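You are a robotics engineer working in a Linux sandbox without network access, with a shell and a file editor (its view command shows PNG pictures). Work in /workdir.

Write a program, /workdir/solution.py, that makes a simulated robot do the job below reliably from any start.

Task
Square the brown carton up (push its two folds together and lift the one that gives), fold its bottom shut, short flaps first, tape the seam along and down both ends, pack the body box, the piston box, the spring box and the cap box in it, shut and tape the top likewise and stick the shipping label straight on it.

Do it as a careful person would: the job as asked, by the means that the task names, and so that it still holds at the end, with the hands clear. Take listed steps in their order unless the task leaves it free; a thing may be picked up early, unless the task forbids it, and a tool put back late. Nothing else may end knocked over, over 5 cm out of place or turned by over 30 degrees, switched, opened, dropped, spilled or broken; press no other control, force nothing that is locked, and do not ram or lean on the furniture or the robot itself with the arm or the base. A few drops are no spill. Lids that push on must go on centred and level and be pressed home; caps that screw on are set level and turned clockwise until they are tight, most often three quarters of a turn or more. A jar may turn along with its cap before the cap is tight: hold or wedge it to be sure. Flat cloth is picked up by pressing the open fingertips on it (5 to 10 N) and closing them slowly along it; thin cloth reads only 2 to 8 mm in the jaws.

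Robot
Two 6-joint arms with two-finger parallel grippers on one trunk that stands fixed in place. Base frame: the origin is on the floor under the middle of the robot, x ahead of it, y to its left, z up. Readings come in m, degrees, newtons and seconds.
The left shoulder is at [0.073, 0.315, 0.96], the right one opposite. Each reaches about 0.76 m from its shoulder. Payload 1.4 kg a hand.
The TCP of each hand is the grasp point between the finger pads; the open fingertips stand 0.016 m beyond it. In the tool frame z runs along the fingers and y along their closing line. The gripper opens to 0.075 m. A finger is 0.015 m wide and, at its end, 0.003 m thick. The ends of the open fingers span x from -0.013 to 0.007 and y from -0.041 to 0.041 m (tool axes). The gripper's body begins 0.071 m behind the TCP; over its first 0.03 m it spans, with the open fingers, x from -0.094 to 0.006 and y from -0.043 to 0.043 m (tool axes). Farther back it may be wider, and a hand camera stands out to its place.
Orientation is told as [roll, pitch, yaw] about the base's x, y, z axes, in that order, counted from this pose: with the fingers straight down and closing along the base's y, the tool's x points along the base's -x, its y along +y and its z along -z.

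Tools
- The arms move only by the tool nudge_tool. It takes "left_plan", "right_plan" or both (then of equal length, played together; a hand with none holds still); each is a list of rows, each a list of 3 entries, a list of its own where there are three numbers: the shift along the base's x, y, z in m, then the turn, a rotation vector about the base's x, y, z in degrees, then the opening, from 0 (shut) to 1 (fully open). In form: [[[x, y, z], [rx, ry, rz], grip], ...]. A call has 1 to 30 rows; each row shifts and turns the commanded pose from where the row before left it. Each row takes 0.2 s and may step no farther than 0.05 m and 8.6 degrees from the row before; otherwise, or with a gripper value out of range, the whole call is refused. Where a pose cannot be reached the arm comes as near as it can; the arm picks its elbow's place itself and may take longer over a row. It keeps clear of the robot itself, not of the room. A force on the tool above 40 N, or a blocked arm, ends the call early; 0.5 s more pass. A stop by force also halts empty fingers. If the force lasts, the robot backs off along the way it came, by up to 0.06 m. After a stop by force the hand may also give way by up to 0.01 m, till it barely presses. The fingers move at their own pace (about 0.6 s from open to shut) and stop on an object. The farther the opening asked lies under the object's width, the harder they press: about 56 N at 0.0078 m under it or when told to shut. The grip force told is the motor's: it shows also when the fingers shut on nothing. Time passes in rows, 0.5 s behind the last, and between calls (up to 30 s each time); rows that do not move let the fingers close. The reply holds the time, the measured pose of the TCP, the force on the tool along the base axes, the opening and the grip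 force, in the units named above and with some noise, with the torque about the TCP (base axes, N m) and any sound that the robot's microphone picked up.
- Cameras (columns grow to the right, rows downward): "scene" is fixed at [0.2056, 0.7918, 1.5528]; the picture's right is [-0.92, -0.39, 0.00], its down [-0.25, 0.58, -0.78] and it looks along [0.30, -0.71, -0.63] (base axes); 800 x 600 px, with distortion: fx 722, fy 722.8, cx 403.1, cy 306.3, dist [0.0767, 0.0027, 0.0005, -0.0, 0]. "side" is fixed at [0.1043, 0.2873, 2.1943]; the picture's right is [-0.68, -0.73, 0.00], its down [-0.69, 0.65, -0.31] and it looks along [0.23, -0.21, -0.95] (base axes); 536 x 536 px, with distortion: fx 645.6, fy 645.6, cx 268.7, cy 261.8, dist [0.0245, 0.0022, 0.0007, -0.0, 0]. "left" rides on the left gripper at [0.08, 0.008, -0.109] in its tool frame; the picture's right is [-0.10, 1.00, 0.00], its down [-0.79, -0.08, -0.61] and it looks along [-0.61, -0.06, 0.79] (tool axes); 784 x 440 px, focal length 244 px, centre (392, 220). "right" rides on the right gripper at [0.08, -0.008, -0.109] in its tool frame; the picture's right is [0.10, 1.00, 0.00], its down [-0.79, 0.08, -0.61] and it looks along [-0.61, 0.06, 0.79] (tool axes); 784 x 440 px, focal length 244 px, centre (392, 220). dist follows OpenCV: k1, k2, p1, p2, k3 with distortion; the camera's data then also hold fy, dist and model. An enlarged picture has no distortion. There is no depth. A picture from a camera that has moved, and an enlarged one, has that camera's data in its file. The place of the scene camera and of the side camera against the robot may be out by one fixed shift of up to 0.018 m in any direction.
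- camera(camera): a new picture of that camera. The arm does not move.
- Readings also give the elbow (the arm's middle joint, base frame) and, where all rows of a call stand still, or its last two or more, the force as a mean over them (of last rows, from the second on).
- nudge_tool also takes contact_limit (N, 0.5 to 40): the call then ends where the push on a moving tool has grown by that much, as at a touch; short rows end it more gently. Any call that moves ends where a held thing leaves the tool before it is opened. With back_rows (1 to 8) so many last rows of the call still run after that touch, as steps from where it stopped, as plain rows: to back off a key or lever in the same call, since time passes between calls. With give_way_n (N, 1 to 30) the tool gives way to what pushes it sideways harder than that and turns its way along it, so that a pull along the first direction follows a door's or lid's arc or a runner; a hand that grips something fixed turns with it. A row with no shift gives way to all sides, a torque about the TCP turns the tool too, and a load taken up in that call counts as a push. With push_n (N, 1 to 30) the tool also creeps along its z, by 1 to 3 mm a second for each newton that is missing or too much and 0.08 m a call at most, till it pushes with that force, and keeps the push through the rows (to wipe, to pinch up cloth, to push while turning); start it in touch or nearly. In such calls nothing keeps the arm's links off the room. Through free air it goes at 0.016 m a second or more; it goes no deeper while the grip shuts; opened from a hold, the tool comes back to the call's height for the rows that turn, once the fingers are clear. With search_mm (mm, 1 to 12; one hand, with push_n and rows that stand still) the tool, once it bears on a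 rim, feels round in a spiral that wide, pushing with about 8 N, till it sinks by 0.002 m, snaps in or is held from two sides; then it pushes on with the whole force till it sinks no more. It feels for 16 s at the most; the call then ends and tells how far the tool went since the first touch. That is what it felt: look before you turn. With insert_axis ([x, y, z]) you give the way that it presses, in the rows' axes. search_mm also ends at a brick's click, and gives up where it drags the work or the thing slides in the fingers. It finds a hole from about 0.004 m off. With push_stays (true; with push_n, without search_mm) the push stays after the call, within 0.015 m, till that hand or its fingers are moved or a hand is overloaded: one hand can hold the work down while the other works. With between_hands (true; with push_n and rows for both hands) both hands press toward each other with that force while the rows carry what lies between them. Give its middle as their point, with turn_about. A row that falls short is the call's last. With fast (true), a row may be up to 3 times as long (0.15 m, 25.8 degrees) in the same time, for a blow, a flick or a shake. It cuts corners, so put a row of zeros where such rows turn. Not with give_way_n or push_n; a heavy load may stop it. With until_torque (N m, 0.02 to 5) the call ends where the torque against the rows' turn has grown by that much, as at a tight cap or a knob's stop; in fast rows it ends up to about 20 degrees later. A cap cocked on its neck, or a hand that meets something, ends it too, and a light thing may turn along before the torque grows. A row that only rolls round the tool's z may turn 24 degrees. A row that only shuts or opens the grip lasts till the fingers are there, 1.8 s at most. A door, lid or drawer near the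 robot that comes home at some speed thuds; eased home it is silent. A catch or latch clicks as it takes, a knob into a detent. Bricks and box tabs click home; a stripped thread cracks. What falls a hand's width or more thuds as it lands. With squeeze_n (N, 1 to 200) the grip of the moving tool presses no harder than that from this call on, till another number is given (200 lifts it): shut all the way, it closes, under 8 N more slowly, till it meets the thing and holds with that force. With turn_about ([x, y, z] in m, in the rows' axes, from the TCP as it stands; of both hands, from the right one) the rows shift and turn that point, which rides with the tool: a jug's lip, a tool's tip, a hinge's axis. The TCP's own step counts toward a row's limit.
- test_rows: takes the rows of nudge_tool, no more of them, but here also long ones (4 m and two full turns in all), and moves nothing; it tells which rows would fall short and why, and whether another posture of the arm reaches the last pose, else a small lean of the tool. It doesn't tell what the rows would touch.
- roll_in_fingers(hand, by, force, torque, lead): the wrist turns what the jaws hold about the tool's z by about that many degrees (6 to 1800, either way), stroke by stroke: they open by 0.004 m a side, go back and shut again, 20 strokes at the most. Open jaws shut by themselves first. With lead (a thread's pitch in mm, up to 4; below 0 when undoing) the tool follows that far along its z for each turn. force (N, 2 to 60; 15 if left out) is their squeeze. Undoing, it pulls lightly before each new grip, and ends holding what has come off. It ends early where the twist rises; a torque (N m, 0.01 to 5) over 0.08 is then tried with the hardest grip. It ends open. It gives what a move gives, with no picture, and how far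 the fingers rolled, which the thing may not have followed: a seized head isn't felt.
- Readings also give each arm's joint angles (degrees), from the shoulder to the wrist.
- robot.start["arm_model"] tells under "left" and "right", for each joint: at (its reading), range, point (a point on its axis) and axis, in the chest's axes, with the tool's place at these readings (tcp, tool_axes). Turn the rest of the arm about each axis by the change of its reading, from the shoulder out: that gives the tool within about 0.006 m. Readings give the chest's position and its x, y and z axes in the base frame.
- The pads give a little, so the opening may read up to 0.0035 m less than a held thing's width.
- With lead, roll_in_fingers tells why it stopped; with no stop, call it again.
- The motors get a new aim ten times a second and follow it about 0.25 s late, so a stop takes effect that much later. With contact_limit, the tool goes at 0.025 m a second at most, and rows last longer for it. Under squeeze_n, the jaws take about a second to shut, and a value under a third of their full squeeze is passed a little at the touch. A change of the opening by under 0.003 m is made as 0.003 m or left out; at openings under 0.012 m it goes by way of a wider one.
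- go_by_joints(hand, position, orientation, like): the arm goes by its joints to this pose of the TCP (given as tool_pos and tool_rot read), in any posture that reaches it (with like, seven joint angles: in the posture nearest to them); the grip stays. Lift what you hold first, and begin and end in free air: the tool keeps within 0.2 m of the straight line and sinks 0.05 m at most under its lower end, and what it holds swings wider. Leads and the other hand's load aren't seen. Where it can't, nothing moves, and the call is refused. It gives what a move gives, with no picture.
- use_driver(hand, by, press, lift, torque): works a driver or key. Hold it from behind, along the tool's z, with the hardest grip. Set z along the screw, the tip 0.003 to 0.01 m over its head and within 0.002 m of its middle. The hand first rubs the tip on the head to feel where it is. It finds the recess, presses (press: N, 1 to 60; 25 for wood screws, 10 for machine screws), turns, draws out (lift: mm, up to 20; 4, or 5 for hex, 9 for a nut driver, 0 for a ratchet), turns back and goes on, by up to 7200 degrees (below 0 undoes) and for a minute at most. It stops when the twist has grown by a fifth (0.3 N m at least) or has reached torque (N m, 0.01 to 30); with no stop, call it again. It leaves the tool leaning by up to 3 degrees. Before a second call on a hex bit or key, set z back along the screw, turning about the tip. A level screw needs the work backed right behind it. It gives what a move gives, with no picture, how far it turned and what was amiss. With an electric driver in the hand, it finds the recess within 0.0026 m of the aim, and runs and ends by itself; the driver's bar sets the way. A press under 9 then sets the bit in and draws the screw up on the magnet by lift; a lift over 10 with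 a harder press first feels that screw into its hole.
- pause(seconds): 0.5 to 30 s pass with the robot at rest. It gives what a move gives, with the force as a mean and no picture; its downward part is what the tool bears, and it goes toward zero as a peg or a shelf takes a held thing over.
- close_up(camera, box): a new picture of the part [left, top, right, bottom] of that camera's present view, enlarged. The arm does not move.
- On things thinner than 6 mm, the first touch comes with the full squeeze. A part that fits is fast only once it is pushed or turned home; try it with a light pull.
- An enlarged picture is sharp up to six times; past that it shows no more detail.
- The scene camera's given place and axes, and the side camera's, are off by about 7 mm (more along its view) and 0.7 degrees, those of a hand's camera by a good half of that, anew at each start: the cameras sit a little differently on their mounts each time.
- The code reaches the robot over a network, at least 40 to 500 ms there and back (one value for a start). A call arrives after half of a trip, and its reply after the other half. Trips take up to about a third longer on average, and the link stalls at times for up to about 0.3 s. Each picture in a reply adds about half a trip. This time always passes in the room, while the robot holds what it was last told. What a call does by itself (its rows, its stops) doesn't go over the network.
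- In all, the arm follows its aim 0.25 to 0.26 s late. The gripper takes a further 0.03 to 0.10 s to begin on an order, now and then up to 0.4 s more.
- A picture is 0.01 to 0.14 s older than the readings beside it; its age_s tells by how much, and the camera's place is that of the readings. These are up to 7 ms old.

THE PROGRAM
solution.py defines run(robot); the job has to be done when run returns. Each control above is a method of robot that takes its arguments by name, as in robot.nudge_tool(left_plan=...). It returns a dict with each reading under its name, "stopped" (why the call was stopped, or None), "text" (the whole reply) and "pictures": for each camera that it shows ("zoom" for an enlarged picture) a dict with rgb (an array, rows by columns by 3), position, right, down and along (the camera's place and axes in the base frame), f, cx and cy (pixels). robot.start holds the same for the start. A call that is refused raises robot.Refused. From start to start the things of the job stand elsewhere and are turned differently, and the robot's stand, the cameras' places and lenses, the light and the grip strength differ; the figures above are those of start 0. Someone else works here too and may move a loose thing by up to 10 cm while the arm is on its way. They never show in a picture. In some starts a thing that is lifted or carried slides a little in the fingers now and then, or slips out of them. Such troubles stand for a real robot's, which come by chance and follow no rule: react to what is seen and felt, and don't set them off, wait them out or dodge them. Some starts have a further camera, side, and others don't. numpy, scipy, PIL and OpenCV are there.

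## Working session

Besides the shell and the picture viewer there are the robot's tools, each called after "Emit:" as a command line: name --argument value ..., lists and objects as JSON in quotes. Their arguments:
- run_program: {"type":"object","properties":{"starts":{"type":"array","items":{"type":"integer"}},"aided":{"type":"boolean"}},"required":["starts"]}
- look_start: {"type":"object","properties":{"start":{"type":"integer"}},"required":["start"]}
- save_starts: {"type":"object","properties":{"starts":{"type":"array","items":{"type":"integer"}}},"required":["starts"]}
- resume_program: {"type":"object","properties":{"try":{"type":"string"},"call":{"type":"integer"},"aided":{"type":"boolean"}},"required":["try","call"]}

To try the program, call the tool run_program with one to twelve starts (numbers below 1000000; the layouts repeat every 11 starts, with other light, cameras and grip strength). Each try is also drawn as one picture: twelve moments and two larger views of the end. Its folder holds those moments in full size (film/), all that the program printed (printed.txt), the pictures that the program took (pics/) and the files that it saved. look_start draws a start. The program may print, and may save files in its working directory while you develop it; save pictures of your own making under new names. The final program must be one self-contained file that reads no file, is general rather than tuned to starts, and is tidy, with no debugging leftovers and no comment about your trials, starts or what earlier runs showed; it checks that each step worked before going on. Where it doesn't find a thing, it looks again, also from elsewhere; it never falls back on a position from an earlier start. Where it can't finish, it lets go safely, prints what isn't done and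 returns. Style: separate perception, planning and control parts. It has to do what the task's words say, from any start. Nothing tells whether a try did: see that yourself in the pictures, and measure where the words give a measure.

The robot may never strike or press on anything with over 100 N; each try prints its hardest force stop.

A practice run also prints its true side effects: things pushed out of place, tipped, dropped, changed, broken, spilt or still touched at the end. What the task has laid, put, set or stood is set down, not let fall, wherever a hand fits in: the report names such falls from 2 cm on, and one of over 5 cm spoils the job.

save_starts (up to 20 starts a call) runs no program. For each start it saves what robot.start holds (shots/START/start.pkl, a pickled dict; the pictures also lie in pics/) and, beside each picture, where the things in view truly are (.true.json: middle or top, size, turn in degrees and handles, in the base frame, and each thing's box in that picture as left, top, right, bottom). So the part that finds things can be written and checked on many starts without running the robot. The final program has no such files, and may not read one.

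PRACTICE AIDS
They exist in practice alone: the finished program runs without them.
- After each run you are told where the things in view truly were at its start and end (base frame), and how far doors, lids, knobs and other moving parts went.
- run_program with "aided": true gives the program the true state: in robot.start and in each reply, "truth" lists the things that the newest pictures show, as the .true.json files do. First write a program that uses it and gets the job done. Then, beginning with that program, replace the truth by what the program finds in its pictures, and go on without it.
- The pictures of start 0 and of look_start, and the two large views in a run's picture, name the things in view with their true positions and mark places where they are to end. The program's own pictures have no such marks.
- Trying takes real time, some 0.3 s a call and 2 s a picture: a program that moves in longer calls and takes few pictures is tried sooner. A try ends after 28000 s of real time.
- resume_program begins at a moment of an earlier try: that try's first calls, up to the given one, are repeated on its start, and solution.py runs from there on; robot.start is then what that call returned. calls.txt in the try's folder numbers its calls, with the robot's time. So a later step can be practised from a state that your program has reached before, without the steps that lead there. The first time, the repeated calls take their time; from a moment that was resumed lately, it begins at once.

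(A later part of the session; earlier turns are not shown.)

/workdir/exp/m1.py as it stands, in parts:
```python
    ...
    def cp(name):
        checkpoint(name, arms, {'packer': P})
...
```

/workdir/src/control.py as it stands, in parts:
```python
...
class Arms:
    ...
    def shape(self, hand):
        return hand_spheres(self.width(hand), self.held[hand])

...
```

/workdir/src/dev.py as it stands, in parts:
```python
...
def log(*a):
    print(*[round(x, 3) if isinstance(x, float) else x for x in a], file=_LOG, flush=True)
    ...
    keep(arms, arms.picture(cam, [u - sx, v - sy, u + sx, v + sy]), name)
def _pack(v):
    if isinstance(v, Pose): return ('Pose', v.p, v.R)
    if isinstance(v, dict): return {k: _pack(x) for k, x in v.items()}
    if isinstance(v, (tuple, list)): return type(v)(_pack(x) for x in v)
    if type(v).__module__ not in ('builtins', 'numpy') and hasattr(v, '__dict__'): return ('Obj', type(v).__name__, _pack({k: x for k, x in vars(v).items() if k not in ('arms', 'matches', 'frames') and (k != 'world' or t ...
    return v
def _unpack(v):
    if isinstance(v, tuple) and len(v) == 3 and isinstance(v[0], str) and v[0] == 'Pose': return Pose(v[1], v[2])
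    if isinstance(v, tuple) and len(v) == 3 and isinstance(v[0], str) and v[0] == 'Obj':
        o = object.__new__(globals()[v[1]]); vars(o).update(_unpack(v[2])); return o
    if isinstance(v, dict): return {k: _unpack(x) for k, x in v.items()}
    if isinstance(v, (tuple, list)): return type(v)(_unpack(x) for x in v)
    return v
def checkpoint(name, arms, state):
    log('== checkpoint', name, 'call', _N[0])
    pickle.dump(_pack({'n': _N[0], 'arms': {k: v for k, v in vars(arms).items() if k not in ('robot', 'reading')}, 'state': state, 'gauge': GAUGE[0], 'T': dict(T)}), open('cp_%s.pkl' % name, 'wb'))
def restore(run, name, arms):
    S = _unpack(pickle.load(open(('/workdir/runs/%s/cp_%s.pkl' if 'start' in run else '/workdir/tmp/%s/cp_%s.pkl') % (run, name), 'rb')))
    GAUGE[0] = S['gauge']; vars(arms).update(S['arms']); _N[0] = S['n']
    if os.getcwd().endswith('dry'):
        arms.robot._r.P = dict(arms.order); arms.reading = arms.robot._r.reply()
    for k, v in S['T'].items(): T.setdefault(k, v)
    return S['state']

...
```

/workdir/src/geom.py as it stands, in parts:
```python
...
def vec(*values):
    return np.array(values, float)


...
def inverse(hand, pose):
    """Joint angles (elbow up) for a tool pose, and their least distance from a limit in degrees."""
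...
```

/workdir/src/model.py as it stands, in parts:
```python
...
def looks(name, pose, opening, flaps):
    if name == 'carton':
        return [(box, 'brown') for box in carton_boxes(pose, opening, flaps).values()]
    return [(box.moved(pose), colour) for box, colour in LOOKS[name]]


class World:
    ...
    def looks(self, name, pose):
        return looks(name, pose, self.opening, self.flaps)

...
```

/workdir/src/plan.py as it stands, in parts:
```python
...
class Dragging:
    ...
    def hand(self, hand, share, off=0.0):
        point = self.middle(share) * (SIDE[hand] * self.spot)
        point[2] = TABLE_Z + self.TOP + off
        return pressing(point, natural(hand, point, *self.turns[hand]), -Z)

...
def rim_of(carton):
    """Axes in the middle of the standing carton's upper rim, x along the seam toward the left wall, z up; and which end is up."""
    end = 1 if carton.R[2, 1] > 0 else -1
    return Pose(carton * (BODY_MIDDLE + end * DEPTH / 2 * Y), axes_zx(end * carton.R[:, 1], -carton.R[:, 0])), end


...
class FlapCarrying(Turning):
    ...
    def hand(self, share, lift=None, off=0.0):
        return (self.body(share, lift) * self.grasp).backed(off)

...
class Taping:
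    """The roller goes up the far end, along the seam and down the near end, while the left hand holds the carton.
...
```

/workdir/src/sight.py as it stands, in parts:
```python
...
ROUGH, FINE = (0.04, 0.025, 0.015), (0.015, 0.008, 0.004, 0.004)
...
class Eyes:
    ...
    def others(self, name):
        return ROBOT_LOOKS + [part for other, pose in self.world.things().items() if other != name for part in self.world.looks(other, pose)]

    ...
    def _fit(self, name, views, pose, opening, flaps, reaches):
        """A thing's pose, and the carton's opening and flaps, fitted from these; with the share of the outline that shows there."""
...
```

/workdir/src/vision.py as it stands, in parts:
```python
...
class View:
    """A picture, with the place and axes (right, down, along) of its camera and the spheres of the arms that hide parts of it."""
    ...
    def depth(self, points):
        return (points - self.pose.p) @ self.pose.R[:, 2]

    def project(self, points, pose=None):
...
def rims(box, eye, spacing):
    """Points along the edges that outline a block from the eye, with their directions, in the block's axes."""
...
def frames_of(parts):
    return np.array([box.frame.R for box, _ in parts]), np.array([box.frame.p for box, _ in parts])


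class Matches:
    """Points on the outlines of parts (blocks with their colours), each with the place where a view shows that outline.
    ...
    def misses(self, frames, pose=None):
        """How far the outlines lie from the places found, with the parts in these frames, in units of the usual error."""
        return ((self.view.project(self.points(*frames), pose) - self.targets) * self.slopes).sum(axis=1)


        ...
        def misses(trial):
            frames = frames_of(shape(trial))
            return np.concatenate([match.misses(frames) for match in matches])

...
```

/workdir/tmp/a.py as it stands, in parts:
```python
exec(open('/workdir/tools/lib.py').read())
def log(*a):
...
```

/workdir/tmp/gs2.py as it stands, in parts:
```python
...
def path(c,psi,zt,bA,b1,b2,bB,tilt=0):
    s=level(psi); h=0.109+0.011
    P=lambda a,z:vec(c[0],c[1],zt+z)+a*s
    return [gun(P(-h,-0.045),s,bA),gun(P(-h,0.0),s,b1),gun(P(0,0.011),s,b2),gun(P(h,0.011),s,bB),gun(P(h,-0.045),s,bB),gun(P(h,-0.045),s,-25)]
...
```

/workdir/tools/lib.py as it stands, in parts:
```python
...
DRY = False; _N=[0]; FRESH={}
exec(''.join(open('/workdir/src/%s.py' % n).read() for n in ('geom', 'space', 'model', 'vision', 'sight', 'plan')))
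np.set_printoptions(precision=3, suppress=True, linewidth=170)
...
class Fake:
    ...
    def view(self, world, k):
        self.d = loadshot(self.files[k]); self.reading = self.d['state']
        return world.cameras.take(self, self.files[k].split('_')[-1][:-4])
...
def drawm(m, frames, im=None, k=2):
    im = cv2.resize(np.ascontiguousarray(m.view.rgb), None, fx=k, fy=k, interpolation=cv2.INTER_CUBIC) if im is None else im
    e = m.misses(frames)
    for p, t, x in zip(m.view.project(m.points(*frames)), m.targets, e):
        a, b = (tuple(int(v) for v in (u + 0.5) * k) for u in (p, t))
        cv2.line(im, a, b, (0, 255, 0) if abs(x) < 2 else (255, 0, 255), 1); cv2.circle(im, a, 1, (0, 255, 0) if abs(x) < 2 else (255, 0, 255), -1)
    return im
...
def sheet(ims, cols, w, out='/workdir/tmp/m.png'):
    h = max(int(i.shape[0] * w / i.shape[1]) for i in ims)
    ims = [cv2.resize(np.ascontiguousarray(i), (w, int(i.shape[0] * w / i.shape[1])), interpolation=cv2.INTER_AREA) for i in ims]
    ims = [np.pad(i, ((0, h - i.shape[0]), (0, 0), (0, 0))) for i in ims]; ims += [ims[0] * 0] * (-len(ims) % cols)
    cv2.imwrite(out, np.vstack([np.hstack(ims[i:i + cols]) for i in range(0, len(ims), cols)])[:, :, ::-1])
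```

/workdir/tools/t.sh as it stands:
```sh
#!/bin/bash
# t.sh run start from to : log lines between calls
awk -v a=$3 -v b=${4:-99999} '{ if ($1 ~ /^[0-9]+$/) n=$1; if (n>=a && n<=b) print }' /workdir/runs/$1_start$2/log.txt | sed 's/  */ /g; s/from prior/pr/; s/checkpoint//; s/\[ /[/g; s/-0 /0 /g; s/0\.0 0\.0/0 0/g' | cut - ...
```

```bash
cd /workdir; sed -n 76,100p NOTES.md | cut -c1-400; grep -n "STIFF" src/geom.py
```

```text
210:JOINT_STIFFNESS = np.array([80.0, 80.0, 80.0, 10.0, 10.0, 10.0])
```

```bash
cd /workdir && for s in 23 24; do grep -h "plan square\|plan blank\|table\|ledge" runs/068_start$s/log.txt | sed 's/  */ /g'; done; tools/t.sh 068 23 146 160;  tools/t.sh 068 24 140 154; for s in 22 27 29 32; do grep -h "plan square\|table\|ledge" runs/068_start$s/log.txt | sed 's/  */ /g' | tr '\n' ' '; echo; done
```

```text
 plan blank [ 0.479 -0.072 -92.737 0.024 28.346 0.594 -0.024 -2.395 -3.965 11.132 -28.39 ] 0.602
 plan square [ 0.025 28.938 -1.44 -0.022 -3.638 -4.014 16.586 -30. ] 1.04
 table 0.0 -0.001
 ledge 0.003
 plan blank [ 0.466 0.007 -83.838 0.013 28.925 -2.286 -0.022 -3.509 -2.464 18.589 -30. ] 0.814
 plan square [ 0.025 28.951 -5.864 -0.022 -1.903 -3.906 25.847 -30. ] 0.96
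 table 0.002 -0.003
 ledge 0.002
146 pin_blan t359 L 350 -23 761 e -1 0 -1/0 0 0 F -1 1 0 w0
147 feel_dow t361 L 352 -24 758 e 0 -1 -1/0 0 0 F -1 1 1 w0
148 feel_dow t362 L 354 -26 758 e 0 -2 1/0 0 0 F 0 1 0 w0
149 feel_dow t364 L 355 -25 758 e -1 -2 2/0 0 0 F -1 1 1 w0
150 feel_dow t366 L 356 -25 757 e -1 -2 4/0 0 0 F -2 2 3 w0
151 feel_dow t367 L 360 -28 757 e 1 -5 6/0 0 0 F -2 2 3 w0
152 feel_dow t369 L 360 -28 757 e 0 -5 8/0 0 0 F -2 1 6 w0
 ledge 0.003
153 pin_blan t371 L 358 -30 755 e -2 -2 -2/0 2 0 F -2 2 10 w0
 see 155 carton 0.98 (sisc) at [0.488 -0.002 0.742] h-91 pr [12. -3.] 0.8 open 2/2 ERR 0.1 -0.7 0.2 | -0 0 -0.2
156 open_bla t375 R 458 -220 766 e -4 6 2/2 2 -1 F -2 -6 2 w75
157 lift_fol t378 R 469 -187 834 e 0 24 7/5 0 0 F 1 0 -1 w75
 see 159 carton 0.98/0.98 (sisc) at [0.493 0.026 0.742] h-91 pr [5. 28.] 0.2 open 2/2 ERR 0.4 -0.0 0.2 | -0.0 -0.1 -0.3
!! FAILED 159 the carton did not open
140 pin_blan t318 L 345 41 763 e 1 -1 0/0 0 0 F -1 1 0 w0
141 feel_dow t320 L 347 41 761 e 1 -1 1/0 0 0 F 0 1 0 w0
142 feel_dow t321 L 348 41 759 e 0 -1 1/0 0 0 F -2 1 1 w0
143 feel_dow t323 L 349 42 759 e 0 -1 2/0 0 0 F -1 0 3 w0
144 feel_dow t324 L 351 42 759 e 1 -1 4/0 0 0 F -3 1 2 w0
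145 feel_dow t326 L 354 41 758 e 1 -2 6/0 0 0 F -1 1 3 w0
146 feel_dow t327 L 355 42 758 e 1 -1 7/0 0 0 F -3 1 5 w0
 ledge 0.002
147 pin_blan t330 L 354 40 756 e -1 -1 -2/-1 1 0 F -3 1 11 w0
 see 149 carton 0.98 (sisc) at [0.48 0.079 0.742] h-86 pr [14. -2.] 1.4 open 2/2 ERR -0.1 -1.1 0.2 | -0.0 -0.0 -0.1
150 open_bla t333 R 473 -140 764 e -2 7 2/2 1 0 F -2 -6 1 w75
151 lift_fol t336 R 484 -134 816 e 4 -2 -11/0 -1 1 F 2 -4 -3 w75
 see 153 carton 0.23/0.34/0.18/0.25/0.25/0.34/0.34/0.34 (sisc) at [0.487 0.084 0.742] h-80 pr [7. 5.] 6.1 open 5/21 ERR 16.5 -7.3 -55.6 | -4.2 26.3 1.3 !!
!! FAILED 153 the carton did not open
 plan square [ -0.01 29. 6. -0.022 38.265 -10. 42. 25. ] 0.926  table 0.0 0.004  ledge 0.003 
 plan square [ -0.01 28.919 6. -0.022 20.723 -10. 41.503 24.816] 0.919  table 0.002 0.002  ledge 0.003 
 plan square [ 0.024 28.862 -4.615 -0.022 -5.93 -4.838 18.132 -30. ] 1.104  table 0.0 0.0  ledge 0.003 
 plan square [ -0.01 29. 6. -0.027 26.102 -10. 42. 25. ] 0.829  table 0.003 0.003  ledge 0.003 
```

```bash
cd /workdir && grep -h "plan tape" runs/068_start{22,27,32}/log.txt | sed 's/  */ /g'; CUT=220 tools/t.sh 068 22 308 320; tools/t.sh 068 27 311 330 | grep -v settle
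```

```text
 plan tape place [ 0.52 -0.01 160.1 13.99 30.76 57.45 0.06 79.98 -40.55 -49.86] 0.195
 plan tape [ 14. 1.15 56.58 0.06 80. -42.57 -64.59] 0.242
 plan tape place [ 0.49 0.01 159.99 11.94 31.29 54.78 0.06 80. -40.15 -61.54] 0.214
 plan tape [ 11.48 0. 54. -0.01 80. -46.19 -70.63] 0.214
 plan tape place [ 0.51 0.03 159.45 12.25 34.97 54. 0.06 80. -44.56 -60.14] 0.205
 plan tape [ 11.35 12.59 56.74 0.06 80. -44.08 -60. ] 0.24
 plan tape place [ 0.57 0.02 153.32 10.91 31.65 54. 0.06 75.76 -51.12 -52.63] 0.146
308 <lambda> t586 R 485 -251 842 e -2 2 -4/0 0 0 F -2 -1 0 w54
309 travel t588 R 485 -251 842 e -2 2 -4/0 0 0 F -1 0 0 w54
 see 312 gun 0.66 (siscri) at [0.431 -0.268 0.769] h176 pr [1. -1.] 0.2 tilt 0 ERR -1.5 -4.4 0.0 | 0 0 -0.2
313 take_gun t591 R 487 -252 769 e -1 2 -2/0 0 0 F 1 1 0 w54
314 set_grip t593 R 488 -253 768 e 0 0 -3/0 0 0 F 4 0 4 w22
315 take_gun t595 R 491 -252 853 e 3 1 -3/0 -1 0 F -2 0 -5 w22
 plan tape [14. 1.15 56.58 0.06 80. -42.57 -64.59] 0.242
316 tape_far t605 R 646 -37 1072 e -3 2 -15/0 3 0 F -3 0 -4 w22
317 tape_far t607 R 638 -38 1040 e 2 -2 -17/-1 3 -1 F 4 0 -4 w22
318 settle t608 R 638 -39 1037 e 2 -3 -20/-1 3 -2 F 1 -1 -4 w22
 !! STOP 318 stopped in row 1 (right hand): the arm was blocked; the commanded pose is now the measured one ['stopped in row 1 (right hand): the arm was blocked; the commanded pose is now the measured one']
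319 roll t610 R 625 -29 1073 e 0 3 16/1 -2 1 F 5 0 -4 w22
 roller [-121.361 -9.505 -38.566] shift [0. 5.703 0. ]
320 roll t613 L 449 24 937 e 5 0 4/0 -1 0 F -3 1 4 w28 | R 620 -33 1110 e -3 5 13/1 -2 1 F 4 -1 -6 w22
 ! 320 ['heard: rip, rip']
 roller [-117.37 -4.288 -1.576] shift [0. 8.276 0. ]
311 take_gun t698 R 455 -221 771 e 0 1 0/0 0 0 F 0 0 1 w54
312 set_grip t700 R 455 -222 770 e 1 1 -1/0 0 0 F -1 0 3 w22
313 take_gun t703 R 457 -222 850 e 3 1 -6/0 -1 0 F -1 0 -4 w22
 plan tape [11.48 0. 54. -0.01 80. -46.19 -70.63] 0.214
314 tape_far t713 R 615 -35 1080 e -2 1 -7/0 2 0 F -1 0 -4 w22
315 tape_far t715 R 606 -33 1043 e 2 -1 -15/0 3 -1 F 3 0 -3 w22
319 roll t721 R 594 -29 1058 e 1 -1 1/0 0 0 F 2 -2 -4 w22
 roller [-118.382 -0.441 -54.482] shift [0. 0.265 0. ]
320 roll t724 L 414 35 928 e -1 4 -5/1 1 0 F -5 2 18 w28 | R 591 -29 1103 e -2 0 5/0 0 0 F 3 -2 -5 w22
 ! 320 ['heard: rip']
 roller [-114.864 0.127 -9.984] shift [0. 0.188 0. ]
321 roll t726 L 413 35 928 e -3 4 -5/1 1 0 F -2 2 19 w28 | R 592 -30 1100 e 1 -2 2/0 0 0 F 3 -1 -4 w22
 roller [-117.648 0.581 -12.587] shift [2.136 -0.16 0. ]
322 roll t729 R 581 -23 1131 e 0 1 3/0 0 0 F 4 1 -2 w22
 roller [-92.294 -2.148 17.59 ] shift [2.136 1.129 0. ]
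324 roll t732 R 580 -24 1127 e 0 1 5/0 -1 0 F 2 1 0 w22
 ! 324 ['heard: rip']
 roller [-92.953 -1.246 14.102] shift [2.136 1.876 0. ]
325 roll t735 R 563 -21 1125 e 3 -2 5/0 -3 0 F 2 0 2 w22
 ! 325 ['heard: rip']
 roller [-61.135 0.131 13.08 ] shift [2.136 1.798 0. ]
326 push t738 L 416 34 931 e 3 0 3/0 -1 0 F -2 2 6 w28
327 tape_sea t744 L 519 75 916 e 0 1 -4/0 2 0 F 0 0 16 w0
328 roll t748 R 465 8 1124 e 0 -3 -1/0 0 0 F 1 1 3 w22
 ! 328 ['heard: rip, rip, rip']
 roller [-0.221 5.587 12.391] shift [2.136 -1.555 4.08 ]
329 roll t754 R 355 47 1104 e 0 -4 -2/0 0 0 F 2 1 2 w22
 ! 329 ['heard: rip, rip, rip']
 roller [51.283 3.692 11.481] shift [2.136 -3.77 4.08 ]
330 roll t758 R 271 78 1070 e 2 -3 -2/0 0 -1 F 0 -1 2 w22
 ! 330 ['heard: rip, rip, rip']
 roller [92.508 1.005 11.02 ] shift [2.136 -4.373 4.08 ]
```

```bash
cd /workdir && CUT=250 tools/t.sh 068 26 57 102 | grep -v settle; sed -n 1,216p src/geom.py | grep -n "def \|^[A-Z_]* =" | tr '\n' ';' | cut -c1-1800
```

```text
57 survey t149 R 297 -360 1031 e -3 0 1/0 0 0 F 1 0 0 w75
 calibrated 0.812 edge 0.278 -0.163 slit 0.565
 gauge [9.4 -7.4 0. ] -0.288 {'carton': [-1.0, -1.0], 'gun': [1.0, -2.0], 'label': [-0.0, -3.0], 'tray': [-1.0, 0.0], 'body box': [0.0, 2.0], 'piston box': [-0.0, 1.0], 'spring box': [1.0, 2.0], 'cap box': [1.0, 0.0]} {'left': array([-0.58 , 0.141, 0
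==  survey call 57
 cpu 60.205
 plan stand [0.345 -0.306 180.537 16. -0.056] 0.819 0.658 [0.067 -0.05 ]
 plan turn [0.404 0.019 -32.412 10. -0.062] 1.456
58 turn_gun t150 L 298 359 1027 e -2 -1 -3/0 1 0 F -1 0 -2 w75
59 travel t152 L 298 360 1026 e -2 0 -4/0 1 0 F 0 -1 0 w0
60 <lambda> t157 R 403 -280 844 e -2 1 -2/0 1 0 F -1 0 1 w75
61 travel t159 R 405 -279 844 e 0 1 -2/0 0 0 F 0 0 0 w53
 see 65 gun 0.69 (siscleri) at [0.465 -0.256 0.769] h6 pr [0. 0.] 0.1 tilt 0 ERR 1.5 -2.1 0.0 | 0 0 0.1
66 take_gun t165 R 402 -279 770 e -3 1 -1/0 0 0 F 0 0 1 w53
69 set_grip t170 R 406 -281 771 e 0 0 0/0 0 0 F -1 1 -1 w22
70 take_gun t174 R 402 -281 853 e -4 -1 -3/0 1 0 F -1 0 -4 w22
71 put_gun t177 R 332 40 867 e -10 3 -2/0 1 0 F 1 -1 -4 w22
72 put_gun t180 R 335 40 793 e -6 3 -2/0 1 0 F 0 0 -4 w22
74 put_gun t186 R 342 37 784 e 0 0 0/0 0 0 F -1 -1 1 w22
75 set_grip t188 R 342 37 784 e 0 0 1/0 0 0 F 0 -1 1 w53
76 put_gun t190 R 345 38 858 e 3 1 -1/0 -1 0 F 0 1 -1 w53
 see 80 gun 0.48/0.48/0.48/0.48 (siscleri) at [0.402 0.018 0.781] h-33 pr [-2. -1.] 0.8 tilt 2 ERR 0.8 -2.4 3.0 | 0 0 -0.5
81 find t201 L 300 359 1034 e 0 -1 4/0 -1 0 F 0 0 2 w0 | R 299 -360 1033 e -1 0 3/0 0 0 F 1 0 1 w53
 see 85 gun 0.50/0.50/0.50/0.50 (siscleri) at [0.402 0.018 0.781] h-33 pr [-2. -1.] 0.4
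86 <lambda> t211 R 346 36 857 e 0 2 -1/0 0 0 F 0 -1 -1 w53
 see 90 gun 0.48/0.48/0.48/0.48 (siscleri) at [0.402 0.019 0.781] h-33 pr [-0. 0.] 0.0 tilt 2 ERR 0.6 -1.5 3.0 | 0 0 -0.0
91 find t221 L 302 360 1029 e 2 0 -1/0 0 0 F -1 0 0 w0 | R 300 -359 1029 e 0 1 -1/0 0 0 F 1 0 0 w53
 see 95 gun 0.50/0.50/0.50/0.50 (siscleri) at [0.402 0.018 0.781] h-33 pr [0. -0.] 0.0 tilt 2 ERR 0.9 -1.9 3.0 | 0 0 -0.1
 plan look [0. -0. 0. 32.06 -4.26 68.27] 0.582
96 find t232 L 299 112 974 e -2 1 -2/0 0 0 F 0 1 1 w0 | R 300 -359 1026 e 0 1 -4/0 1 0 F 0 0 -1 w53
 see 100 gun 0.52/0.52/0.52/0.52 (siscleri) at [0.402 0.018 0.781] h-33 pr [0. -0.] 0.3 tilt 2 ERR 0.9 -2.1 3.0 | 0 0 -0.4
 ! moved gun 0.0 0.312
 !! route gap 0.009 ['right']
101 <lambda> t244 R 417 6 878 e 71 -28 20/9 -1 -21 F 2 1 0 w53
 ! 101 ['right hand out of reach, approached as far as the arm can: row 21 (row 21: the arm would meet the other arm; short by 0.014 m and 4.0 degrees)']
 !! arms 101 -0.058
!! FAILED 101 an arm was stopped on its way
12:TOOL_DOWN = np.diag([-1.0, 1.0, -1.0]);15:def vec(*values):;19:def unit(v):;24:def cross(a, b):;28:def rot(axis, degrees):;32:def rotvec(matrix):;37:def from_rotvec(degrees):;41:def wrap(degrees, period=360.0):;45:def heading(v):;49:def level(degrees):;56:    def __init__(self, p=(0, 0, 0), R=None):;60:    def __mul__(self, other):;65:    def inv(self):;68:    def shifted(self, shift):;71:    def backed(self, distance):;75:    def turned(self, axis, degrees, about=None):;80:    def toward(self, other, share):;84:    def gap(self, other):;88:    def __repr__(self):;92:def nudged(pose, values):;97:def from_rpy(rpy):;101:def to_rpy(R):;105:def axes_zx(z, x):;112:def axes_zy(z, y):;118:def aim(yaw, lean=0.0, roll=0.0):;127:SIDE = {'left': 1.0, 'right': -1.0};128:OTHER = {'left': 'right',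 'right': 'left'};129:SHOULDER_Z = 0.96;131:JOINT_RANGE = np.array([[-148, 173], [-88, 118], [2, 175], [-88, 88], [2, 178], [-118, 118]], float);134:def arm_base(hand):;138:def chain(hand, q):;144:    def ahead(angle):;147:    def above(angle):;165:def forward(hand, q):;169:def inverse(hand, pose):;199:def true_joints(hand, told, offset):;204:def told_pose(hand, q, offset):;210:JOINT_STIFFNESS = np.array([80.0, 80.0, 80.0, 10.0, 10.0, 10.0]);213:def jacobian(hand, q, point):;
```

```bash
cd /workdir && sed -n 127,216p src/geom.py; cat > tools/cp.py <<'E'
exec(open('/workdir/tools/lib.py').read())
exec(''.join(open('/workdir/src/%s.py' % n).read() for n in ('control', 'steps')))
_s=open('/workdir/src/dev.py').read(); exec(_s[_s.index('def _pack'):_s.index('def checkpoint')])
def loadcp(run, name):
    S=_unpack(pickle.load(open(('/workdir/runs/%s/cp_%s.pkl' if 'start' in run else '/workdir/tmp/%s/cp_%s.pkl') % (run, name), 'rb')))
    return S['state']['packer'], S
E
cat > tmp/b.py <<'E'
exec(open('/workdir/tools/cp.py').read())
for run,vals in (('068_start22',[14,1.15,56.58,0.06,80,-42.57,-64.59]),('068_start27',[11.48,0,54,-0.01,80,-46.19,-70.63])):
    P,S=loadcp(run,'long-1'); W=P.world
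    t=Taping(rim_of(W.carton)[0],P.taping_grasp,*vals); print(t.rim, P.taping_grasp)
    for pl,h,ti in ((-t.END-.025,-.025,None),(-t.END-.012,-t.DROP,None),(-t.END,0.01,None),(-.05,t.TOP,None),(0.02,t.TOP,None),(t.END,t.TOP,None),(t.END,-t.DROP,None),(t.END,-t.DROP,30)):
        q,m=inverse('right',t.hand(pl,h,ti)); print(round(pl,3),h,t.hand(pl,h,ti).p,q.round(),round(m))
E
python3 tmp/b.py
```

```text
SIDE = {'left': 1.0, 'right': -1.0}
OTHER = {'left': 'right', 'right': 'left'}
SHOULDER_Z = 0.96
UPPER_ARM, FOREARM, FOREARM_RISE, WRIST, HAND, FINGER_OFFSET = 0.264, 0.245, 0.06, 0.074, 0.1663, 0.044
JOINT_RANGE = np.array([[-148, 173], [-88, 118], [2, 175], [-88, 88], [2, 178], [-118, 118]], float)


def arm_base(hand):
    return vec(0.06, 0.3 * SIDE[hand], SHOULDER_Z)


def chain(hand, q):
    """The tool's pose, and a point on each joint's axis with that axis, at these joint angles."""
    side = SIDE[hand]
    yaw, upper, fore, pitch = np.radians([-side * q[0], q[1], q[1] + q[2] - 90, q[1] + q[2] + q[3] - 90])
    out, across = vec(math.cos(yaw), math.sin(yaw), 0), vec(-math.sin(yaw), math.cos(yaw), 0)

    def ahead(angle):
        return math.cos(angle) * out - math.sin(angle) * Z

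    def above(angle):
        return math.sin(angle) * out + math.cos(angle) * Z

    shoulder = arm_base(hand) + 0.02 * out
    elbow = shoulder + UPPER_ARM * above(upper)
    forearm = elbow + FOREARM * ahead(fore) + FOREARM_RISE * above(fore)
    along, up = ahead(pitch), above(pitch)
    wrist = forearm + WRIST * along
    swing, roll = math.radians(side * (q[4] - 90)), math.radians(-side * q[5])
    z = math.cos(swing) * along + math.sin(swing) * across
    sideways = math.cos(swing) * across - math.sin(swing) * along
    x = math.sin(roll) * sideways - math.cos(roll) * up
    y = math.cos(roll) * sideways + math.sin(roll) * up
    tool = Pose(wrist + HAND * z + FINGER_OFFSET * x, np.array([x, y, z]).T)
    points = np.array([arm_base(hand), shoulder, elbow, forearm, wrist, wrist])
    return tool, points, np.array([-side * Z, across, across, across, side * up, -side * z])


def forward(hand, q):
    return chain(hand, q)[0]


def inverse(hand, pose):
    """Joint angles (elbow up) for a tool pose, and their least distance from a limit in degrees."""
    side = SIDE[hand]
    w = pose.p - FINGER_OFFSET * pose.R[:, 0] - HAND * pose.R[:, 2] - arm_base(hand)
    yaw = math.atan2(w[1], w[0])
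    c, s = math.cos(yaw), math.sin(yaw)
    local = np.array([[c, s, 0], [-s, c, 0], [0, 0, 1]]) @ pose.R
    z = local[:, 2]
    swing = math.asin(max(-1.0, min(1.0, z[1])))
    pitch = math.atan2(-z[2], z[0])
    if pitch < -math.pi / 2:
        pitch += 2 * math.pi
    r = math.hypot(w[0], w[1]) - 0.02 - WRIST * math.cos(pitch)
    h = w[2] + WRIST * math.sin(pitch)
    fore = math.hypot(FOREARM, FOREARM_RISE)
    cosine = (r * r + h * h - UPPER_ARM ** 2 - fore ** 2) / (2 * UPPER_ARM * fore)
    bend = math.acos(max(-1.0, min(1.0, cosine)))
    q2 = math.atan2(r, h) - math.atan2(fore * math.sin(bend), UPPER_ARM + fore * math.cos(bend))
    q3 = bend + math.atan2(FOREARM_RISE, FOREARM)
    q4 = pitch - q2 - (q3 - math.pi / 2)
    down = vec(-math.sin(pitch), 0, -math.cos(pitch))
    roll = math.atan2(np.dot(cross(down, local[:, 0]), z), np.dot(down, local[:, 0]))
    q = np.degrees([-side * yaw, q2, q3, q4, math.pi / 2 + side * swing, -side * roll])
    q[3] = wrap(q[3])
    margin = min(np.min(q - JOINT_RANGE[:, 0]), np.min(JOINT_RANGE[:, 1] - q), math.degrees(bend) - 8)
    if cosine > 1:
        margin = min(margin, -8 - 200 * (cosine - 1))
    return q, margin


def true_joints(hand, told, offset):
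    """The joint angles behind a pose that the motors tell. The offset holds six angles and a shift."""
    return inverse(hand, told.shifted(offset[6:]))[0] + offset[:6]


def told_pose(hand, q, offset):
    """The pose to order for these joint angles, within the motors' ranges."""
    q = inverse(hand, forward(hand, q - offset[:6]).shifted(-offset[6:]))[0]
    return forward(hand, np.clip(q, JOINT_RANGE[:, 0] + 0.5, JOINT_RANGE[:, 1] - 0.5))


JOINT_STIFFNESS = np.array([80.0, 80.0, 80.0, 10.0, 10.0, 10.0])


def jacobian(hand, q, point):
    """Shift of a point fixed in the tool (rows 0-2) and turn (rows 3-5) for each radian of each joint."""
    tool, points, axes = chain(hand, q)
    return np.vstack([np.cross(axes, tool * point - points).T, axes.T])
Pose([0.5269, -0.0021, 0.912], [180.0, 0.0, -17.5]) Pose([-0.056, -0.018, 0.002], [0.0, 6.5, 180.0])
-0.142 -0.025 [ 0.648 -0.042  1.087] [ 12.  47.  52.   4.  31. -24.] 29
-0.129 -0.055 [ 0.635 -0.038  1.057] [ 12.  43.  65.  -6.  32. -24.] 30
-0.117 0.01 [ 0.624 -0.035  1.122] [ 13.  41.  54.   7.  33. -24.] 31
-0.05 0.009 [ 0.597 -0.026  1.12 ] [ 14.  37.  61.   4.  32. -13.] 30
0.02 0.009 [0.455 0.018 1.114] [ 28.   5. 108. -16.  49. -31.] 47
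0.117 0.009 [0.275 0.075 1.058] [ 64. -11. 143. -39.  87. -57.] 32
0.117 -0.055 [0.275 0.075 0.994] [ 64.   1. 152. -59.  87. -57.] 23
0.117 -0.055 [0.348 0.052 1.045] [ 45.  -5. 136. -35.  66. -33.] 39
Pose([0.4887, 0.0065, 0.912], [180.0, 0.0, -18.1]) Pose([-0.056, -0.018, 0.002], [0.0, 12.0, 180.0])
-0.142 -0.025 [ 0.617 -0.038  1.088] [ 14.  40.  58.  13.  36. -28.] 34
-0.129 -0.055 [ 0.605 -0.034  1.058] [ 15.  37.  70.   3.  37. -28.] 35
-0.117 0.01 [ 0.594 -0.03   1.123] [ 15.  35.  58.  17.  37. -28.] 35
-0.05 0.009 [ 0.563 -0.02   1.12 ] [ 17.  31.  65.  15.  37. -18.] 35
0.02 0.009 [0.423 0.026 1.116] [ 34.  -0. 108.  -5.  57. -31.] 55
0.117 0.009 [0.244 0.084 1.065] [ 74. -12. 139. -29. 101. -53.] 36
0.117 -0.055 [0.244 0.084 1.001] [ 74.  -3. 148. -48. 101. -53.] 27
0.117 -0.055 [0.311 0.062 1.045] [ 54. -10. 135. -25.  78. -33.] 40
```

```bash
cd /workdir && cat >> tools/cp.py <<'E'
def picfiles(run):
    calls=[int(l.split()[0]) for l in open('/workdir/runs/%s/calls.txt'%run) if l.split()[-1] in ('camera','close_up')]
    files=sorted([f for f in glob.glob('/workdir/runs/%s/pics/*.png'%run) if int(os.path.basename(f).split('_')[0])>0], key=lambda f:int(os.path.basename(f).split('_')[0]))
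    return dict(zip(calls[::-1],files[::-1]))
def loadsee(run,n):
    S=_unpack(pickle.load(open('/workdir/runs/%s/see_%04d.pkl'%(run,n),'rb'))); F=picfiles(run); views=[]
    for cam,call,pose,spheres,white in S['views']:
        f=F[call]; assert cam in f,(cam,f); d=json.load(open(f[:-4]+'.json')); d['rgb']=cv2.imread(f)[:,:,::-1]
        v=View(cam,d,spheres,white); v.pose=pose; views.append(v)
    E=object.__new__(Eyes); E.world=S['world']
    return S,E,views
def sees(run,name):
    return [int(l.split()[1]) for l in open('/workdir/runs/%s/log.txt'%run) if l.split()[:1]==['see'] and l.split()[2]==name]
def crop(im,view,point,radius,k=2):
    u,v=view.project(point)[0]*k; s=int(k*radius*view.focus[0]/max(view.depth(point),0.1)); s=min(s,500)
    im=np.pad(im,((2*s,2*s),(2*s,2*s),(0,0))); u,v=int(np.clip(u,-s,im.shape[1]-3*s-1)),int(np.clip(v,-s,im.shape[0]-3*s-1))
    return im[v+s:v+3*s,u+s:u+3*s]
E
cat > tmp/b.py <<'E'
exec(open('/workdir/tools/cp.py').read())
ims=[]
for run,n in (('068_start26',80),('068_start32',sees('068_start32','gun')[-1]),('068_start22',312)):
    S,E,views=loadsee(run,n); s,pose,_,_=E._fit('gun',views,S['true'] or S['states'][0][0],0,{},FINE); print(s,len(views))
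    parts=looks('gun',pose,0,{})
    for v in views[:2]+views[-1:]:
        m=Matches(v,parts,E.others('gun'),0.004); im=drawm(m,frames_of(parts),k=3); 
        for box,c in parts:
            if c:
                for u,w in v.project(box.frame*rims(box,v.pose.p,0.008)[0]): cv2.circle(im,(int((u+.5)*3),int((w+.5)*3)),0,(0,0,255),-1)
        print('  ',v.camera,len(m.expected),len(m.index),(np.abs(m.misses(frames_of(parts)))<2).sum(), 'handle',(m.expected==12).sum(),(m.index==12).sum(),'hub',((m.expected>5)&(m.expected<12)).sum(),((m.index>5)&(m.index<12)).sum())
        ims.append(crop(im,v,pose*vec(0,-0.01,0),0.17,3))
sheet(ims,3,560)
E
python3 tmp/b.py
```

```text
0.5661016949152542 4
   side 9 9 9 handle 9 9 hub 0 0
   scene 93 50 50 handle 24 23 hub 24 24
   right 75 45 41 handle 30 30 hub 14 14
0.43 4
   side 164 111 101 handle 42 42 hub 24 24
   scene 143 45 36 handle 26 0 hub 28 20
   right 159 105 99 handle 37 36 hub 24 24
0.6623376623376623 3
   side 37 36 29 handle 5 5 hub 5 5
   scene 6 5 4 handle 0 0 hub 0 0
   right 106 76 69 handle 42 42 hub 14 14
```

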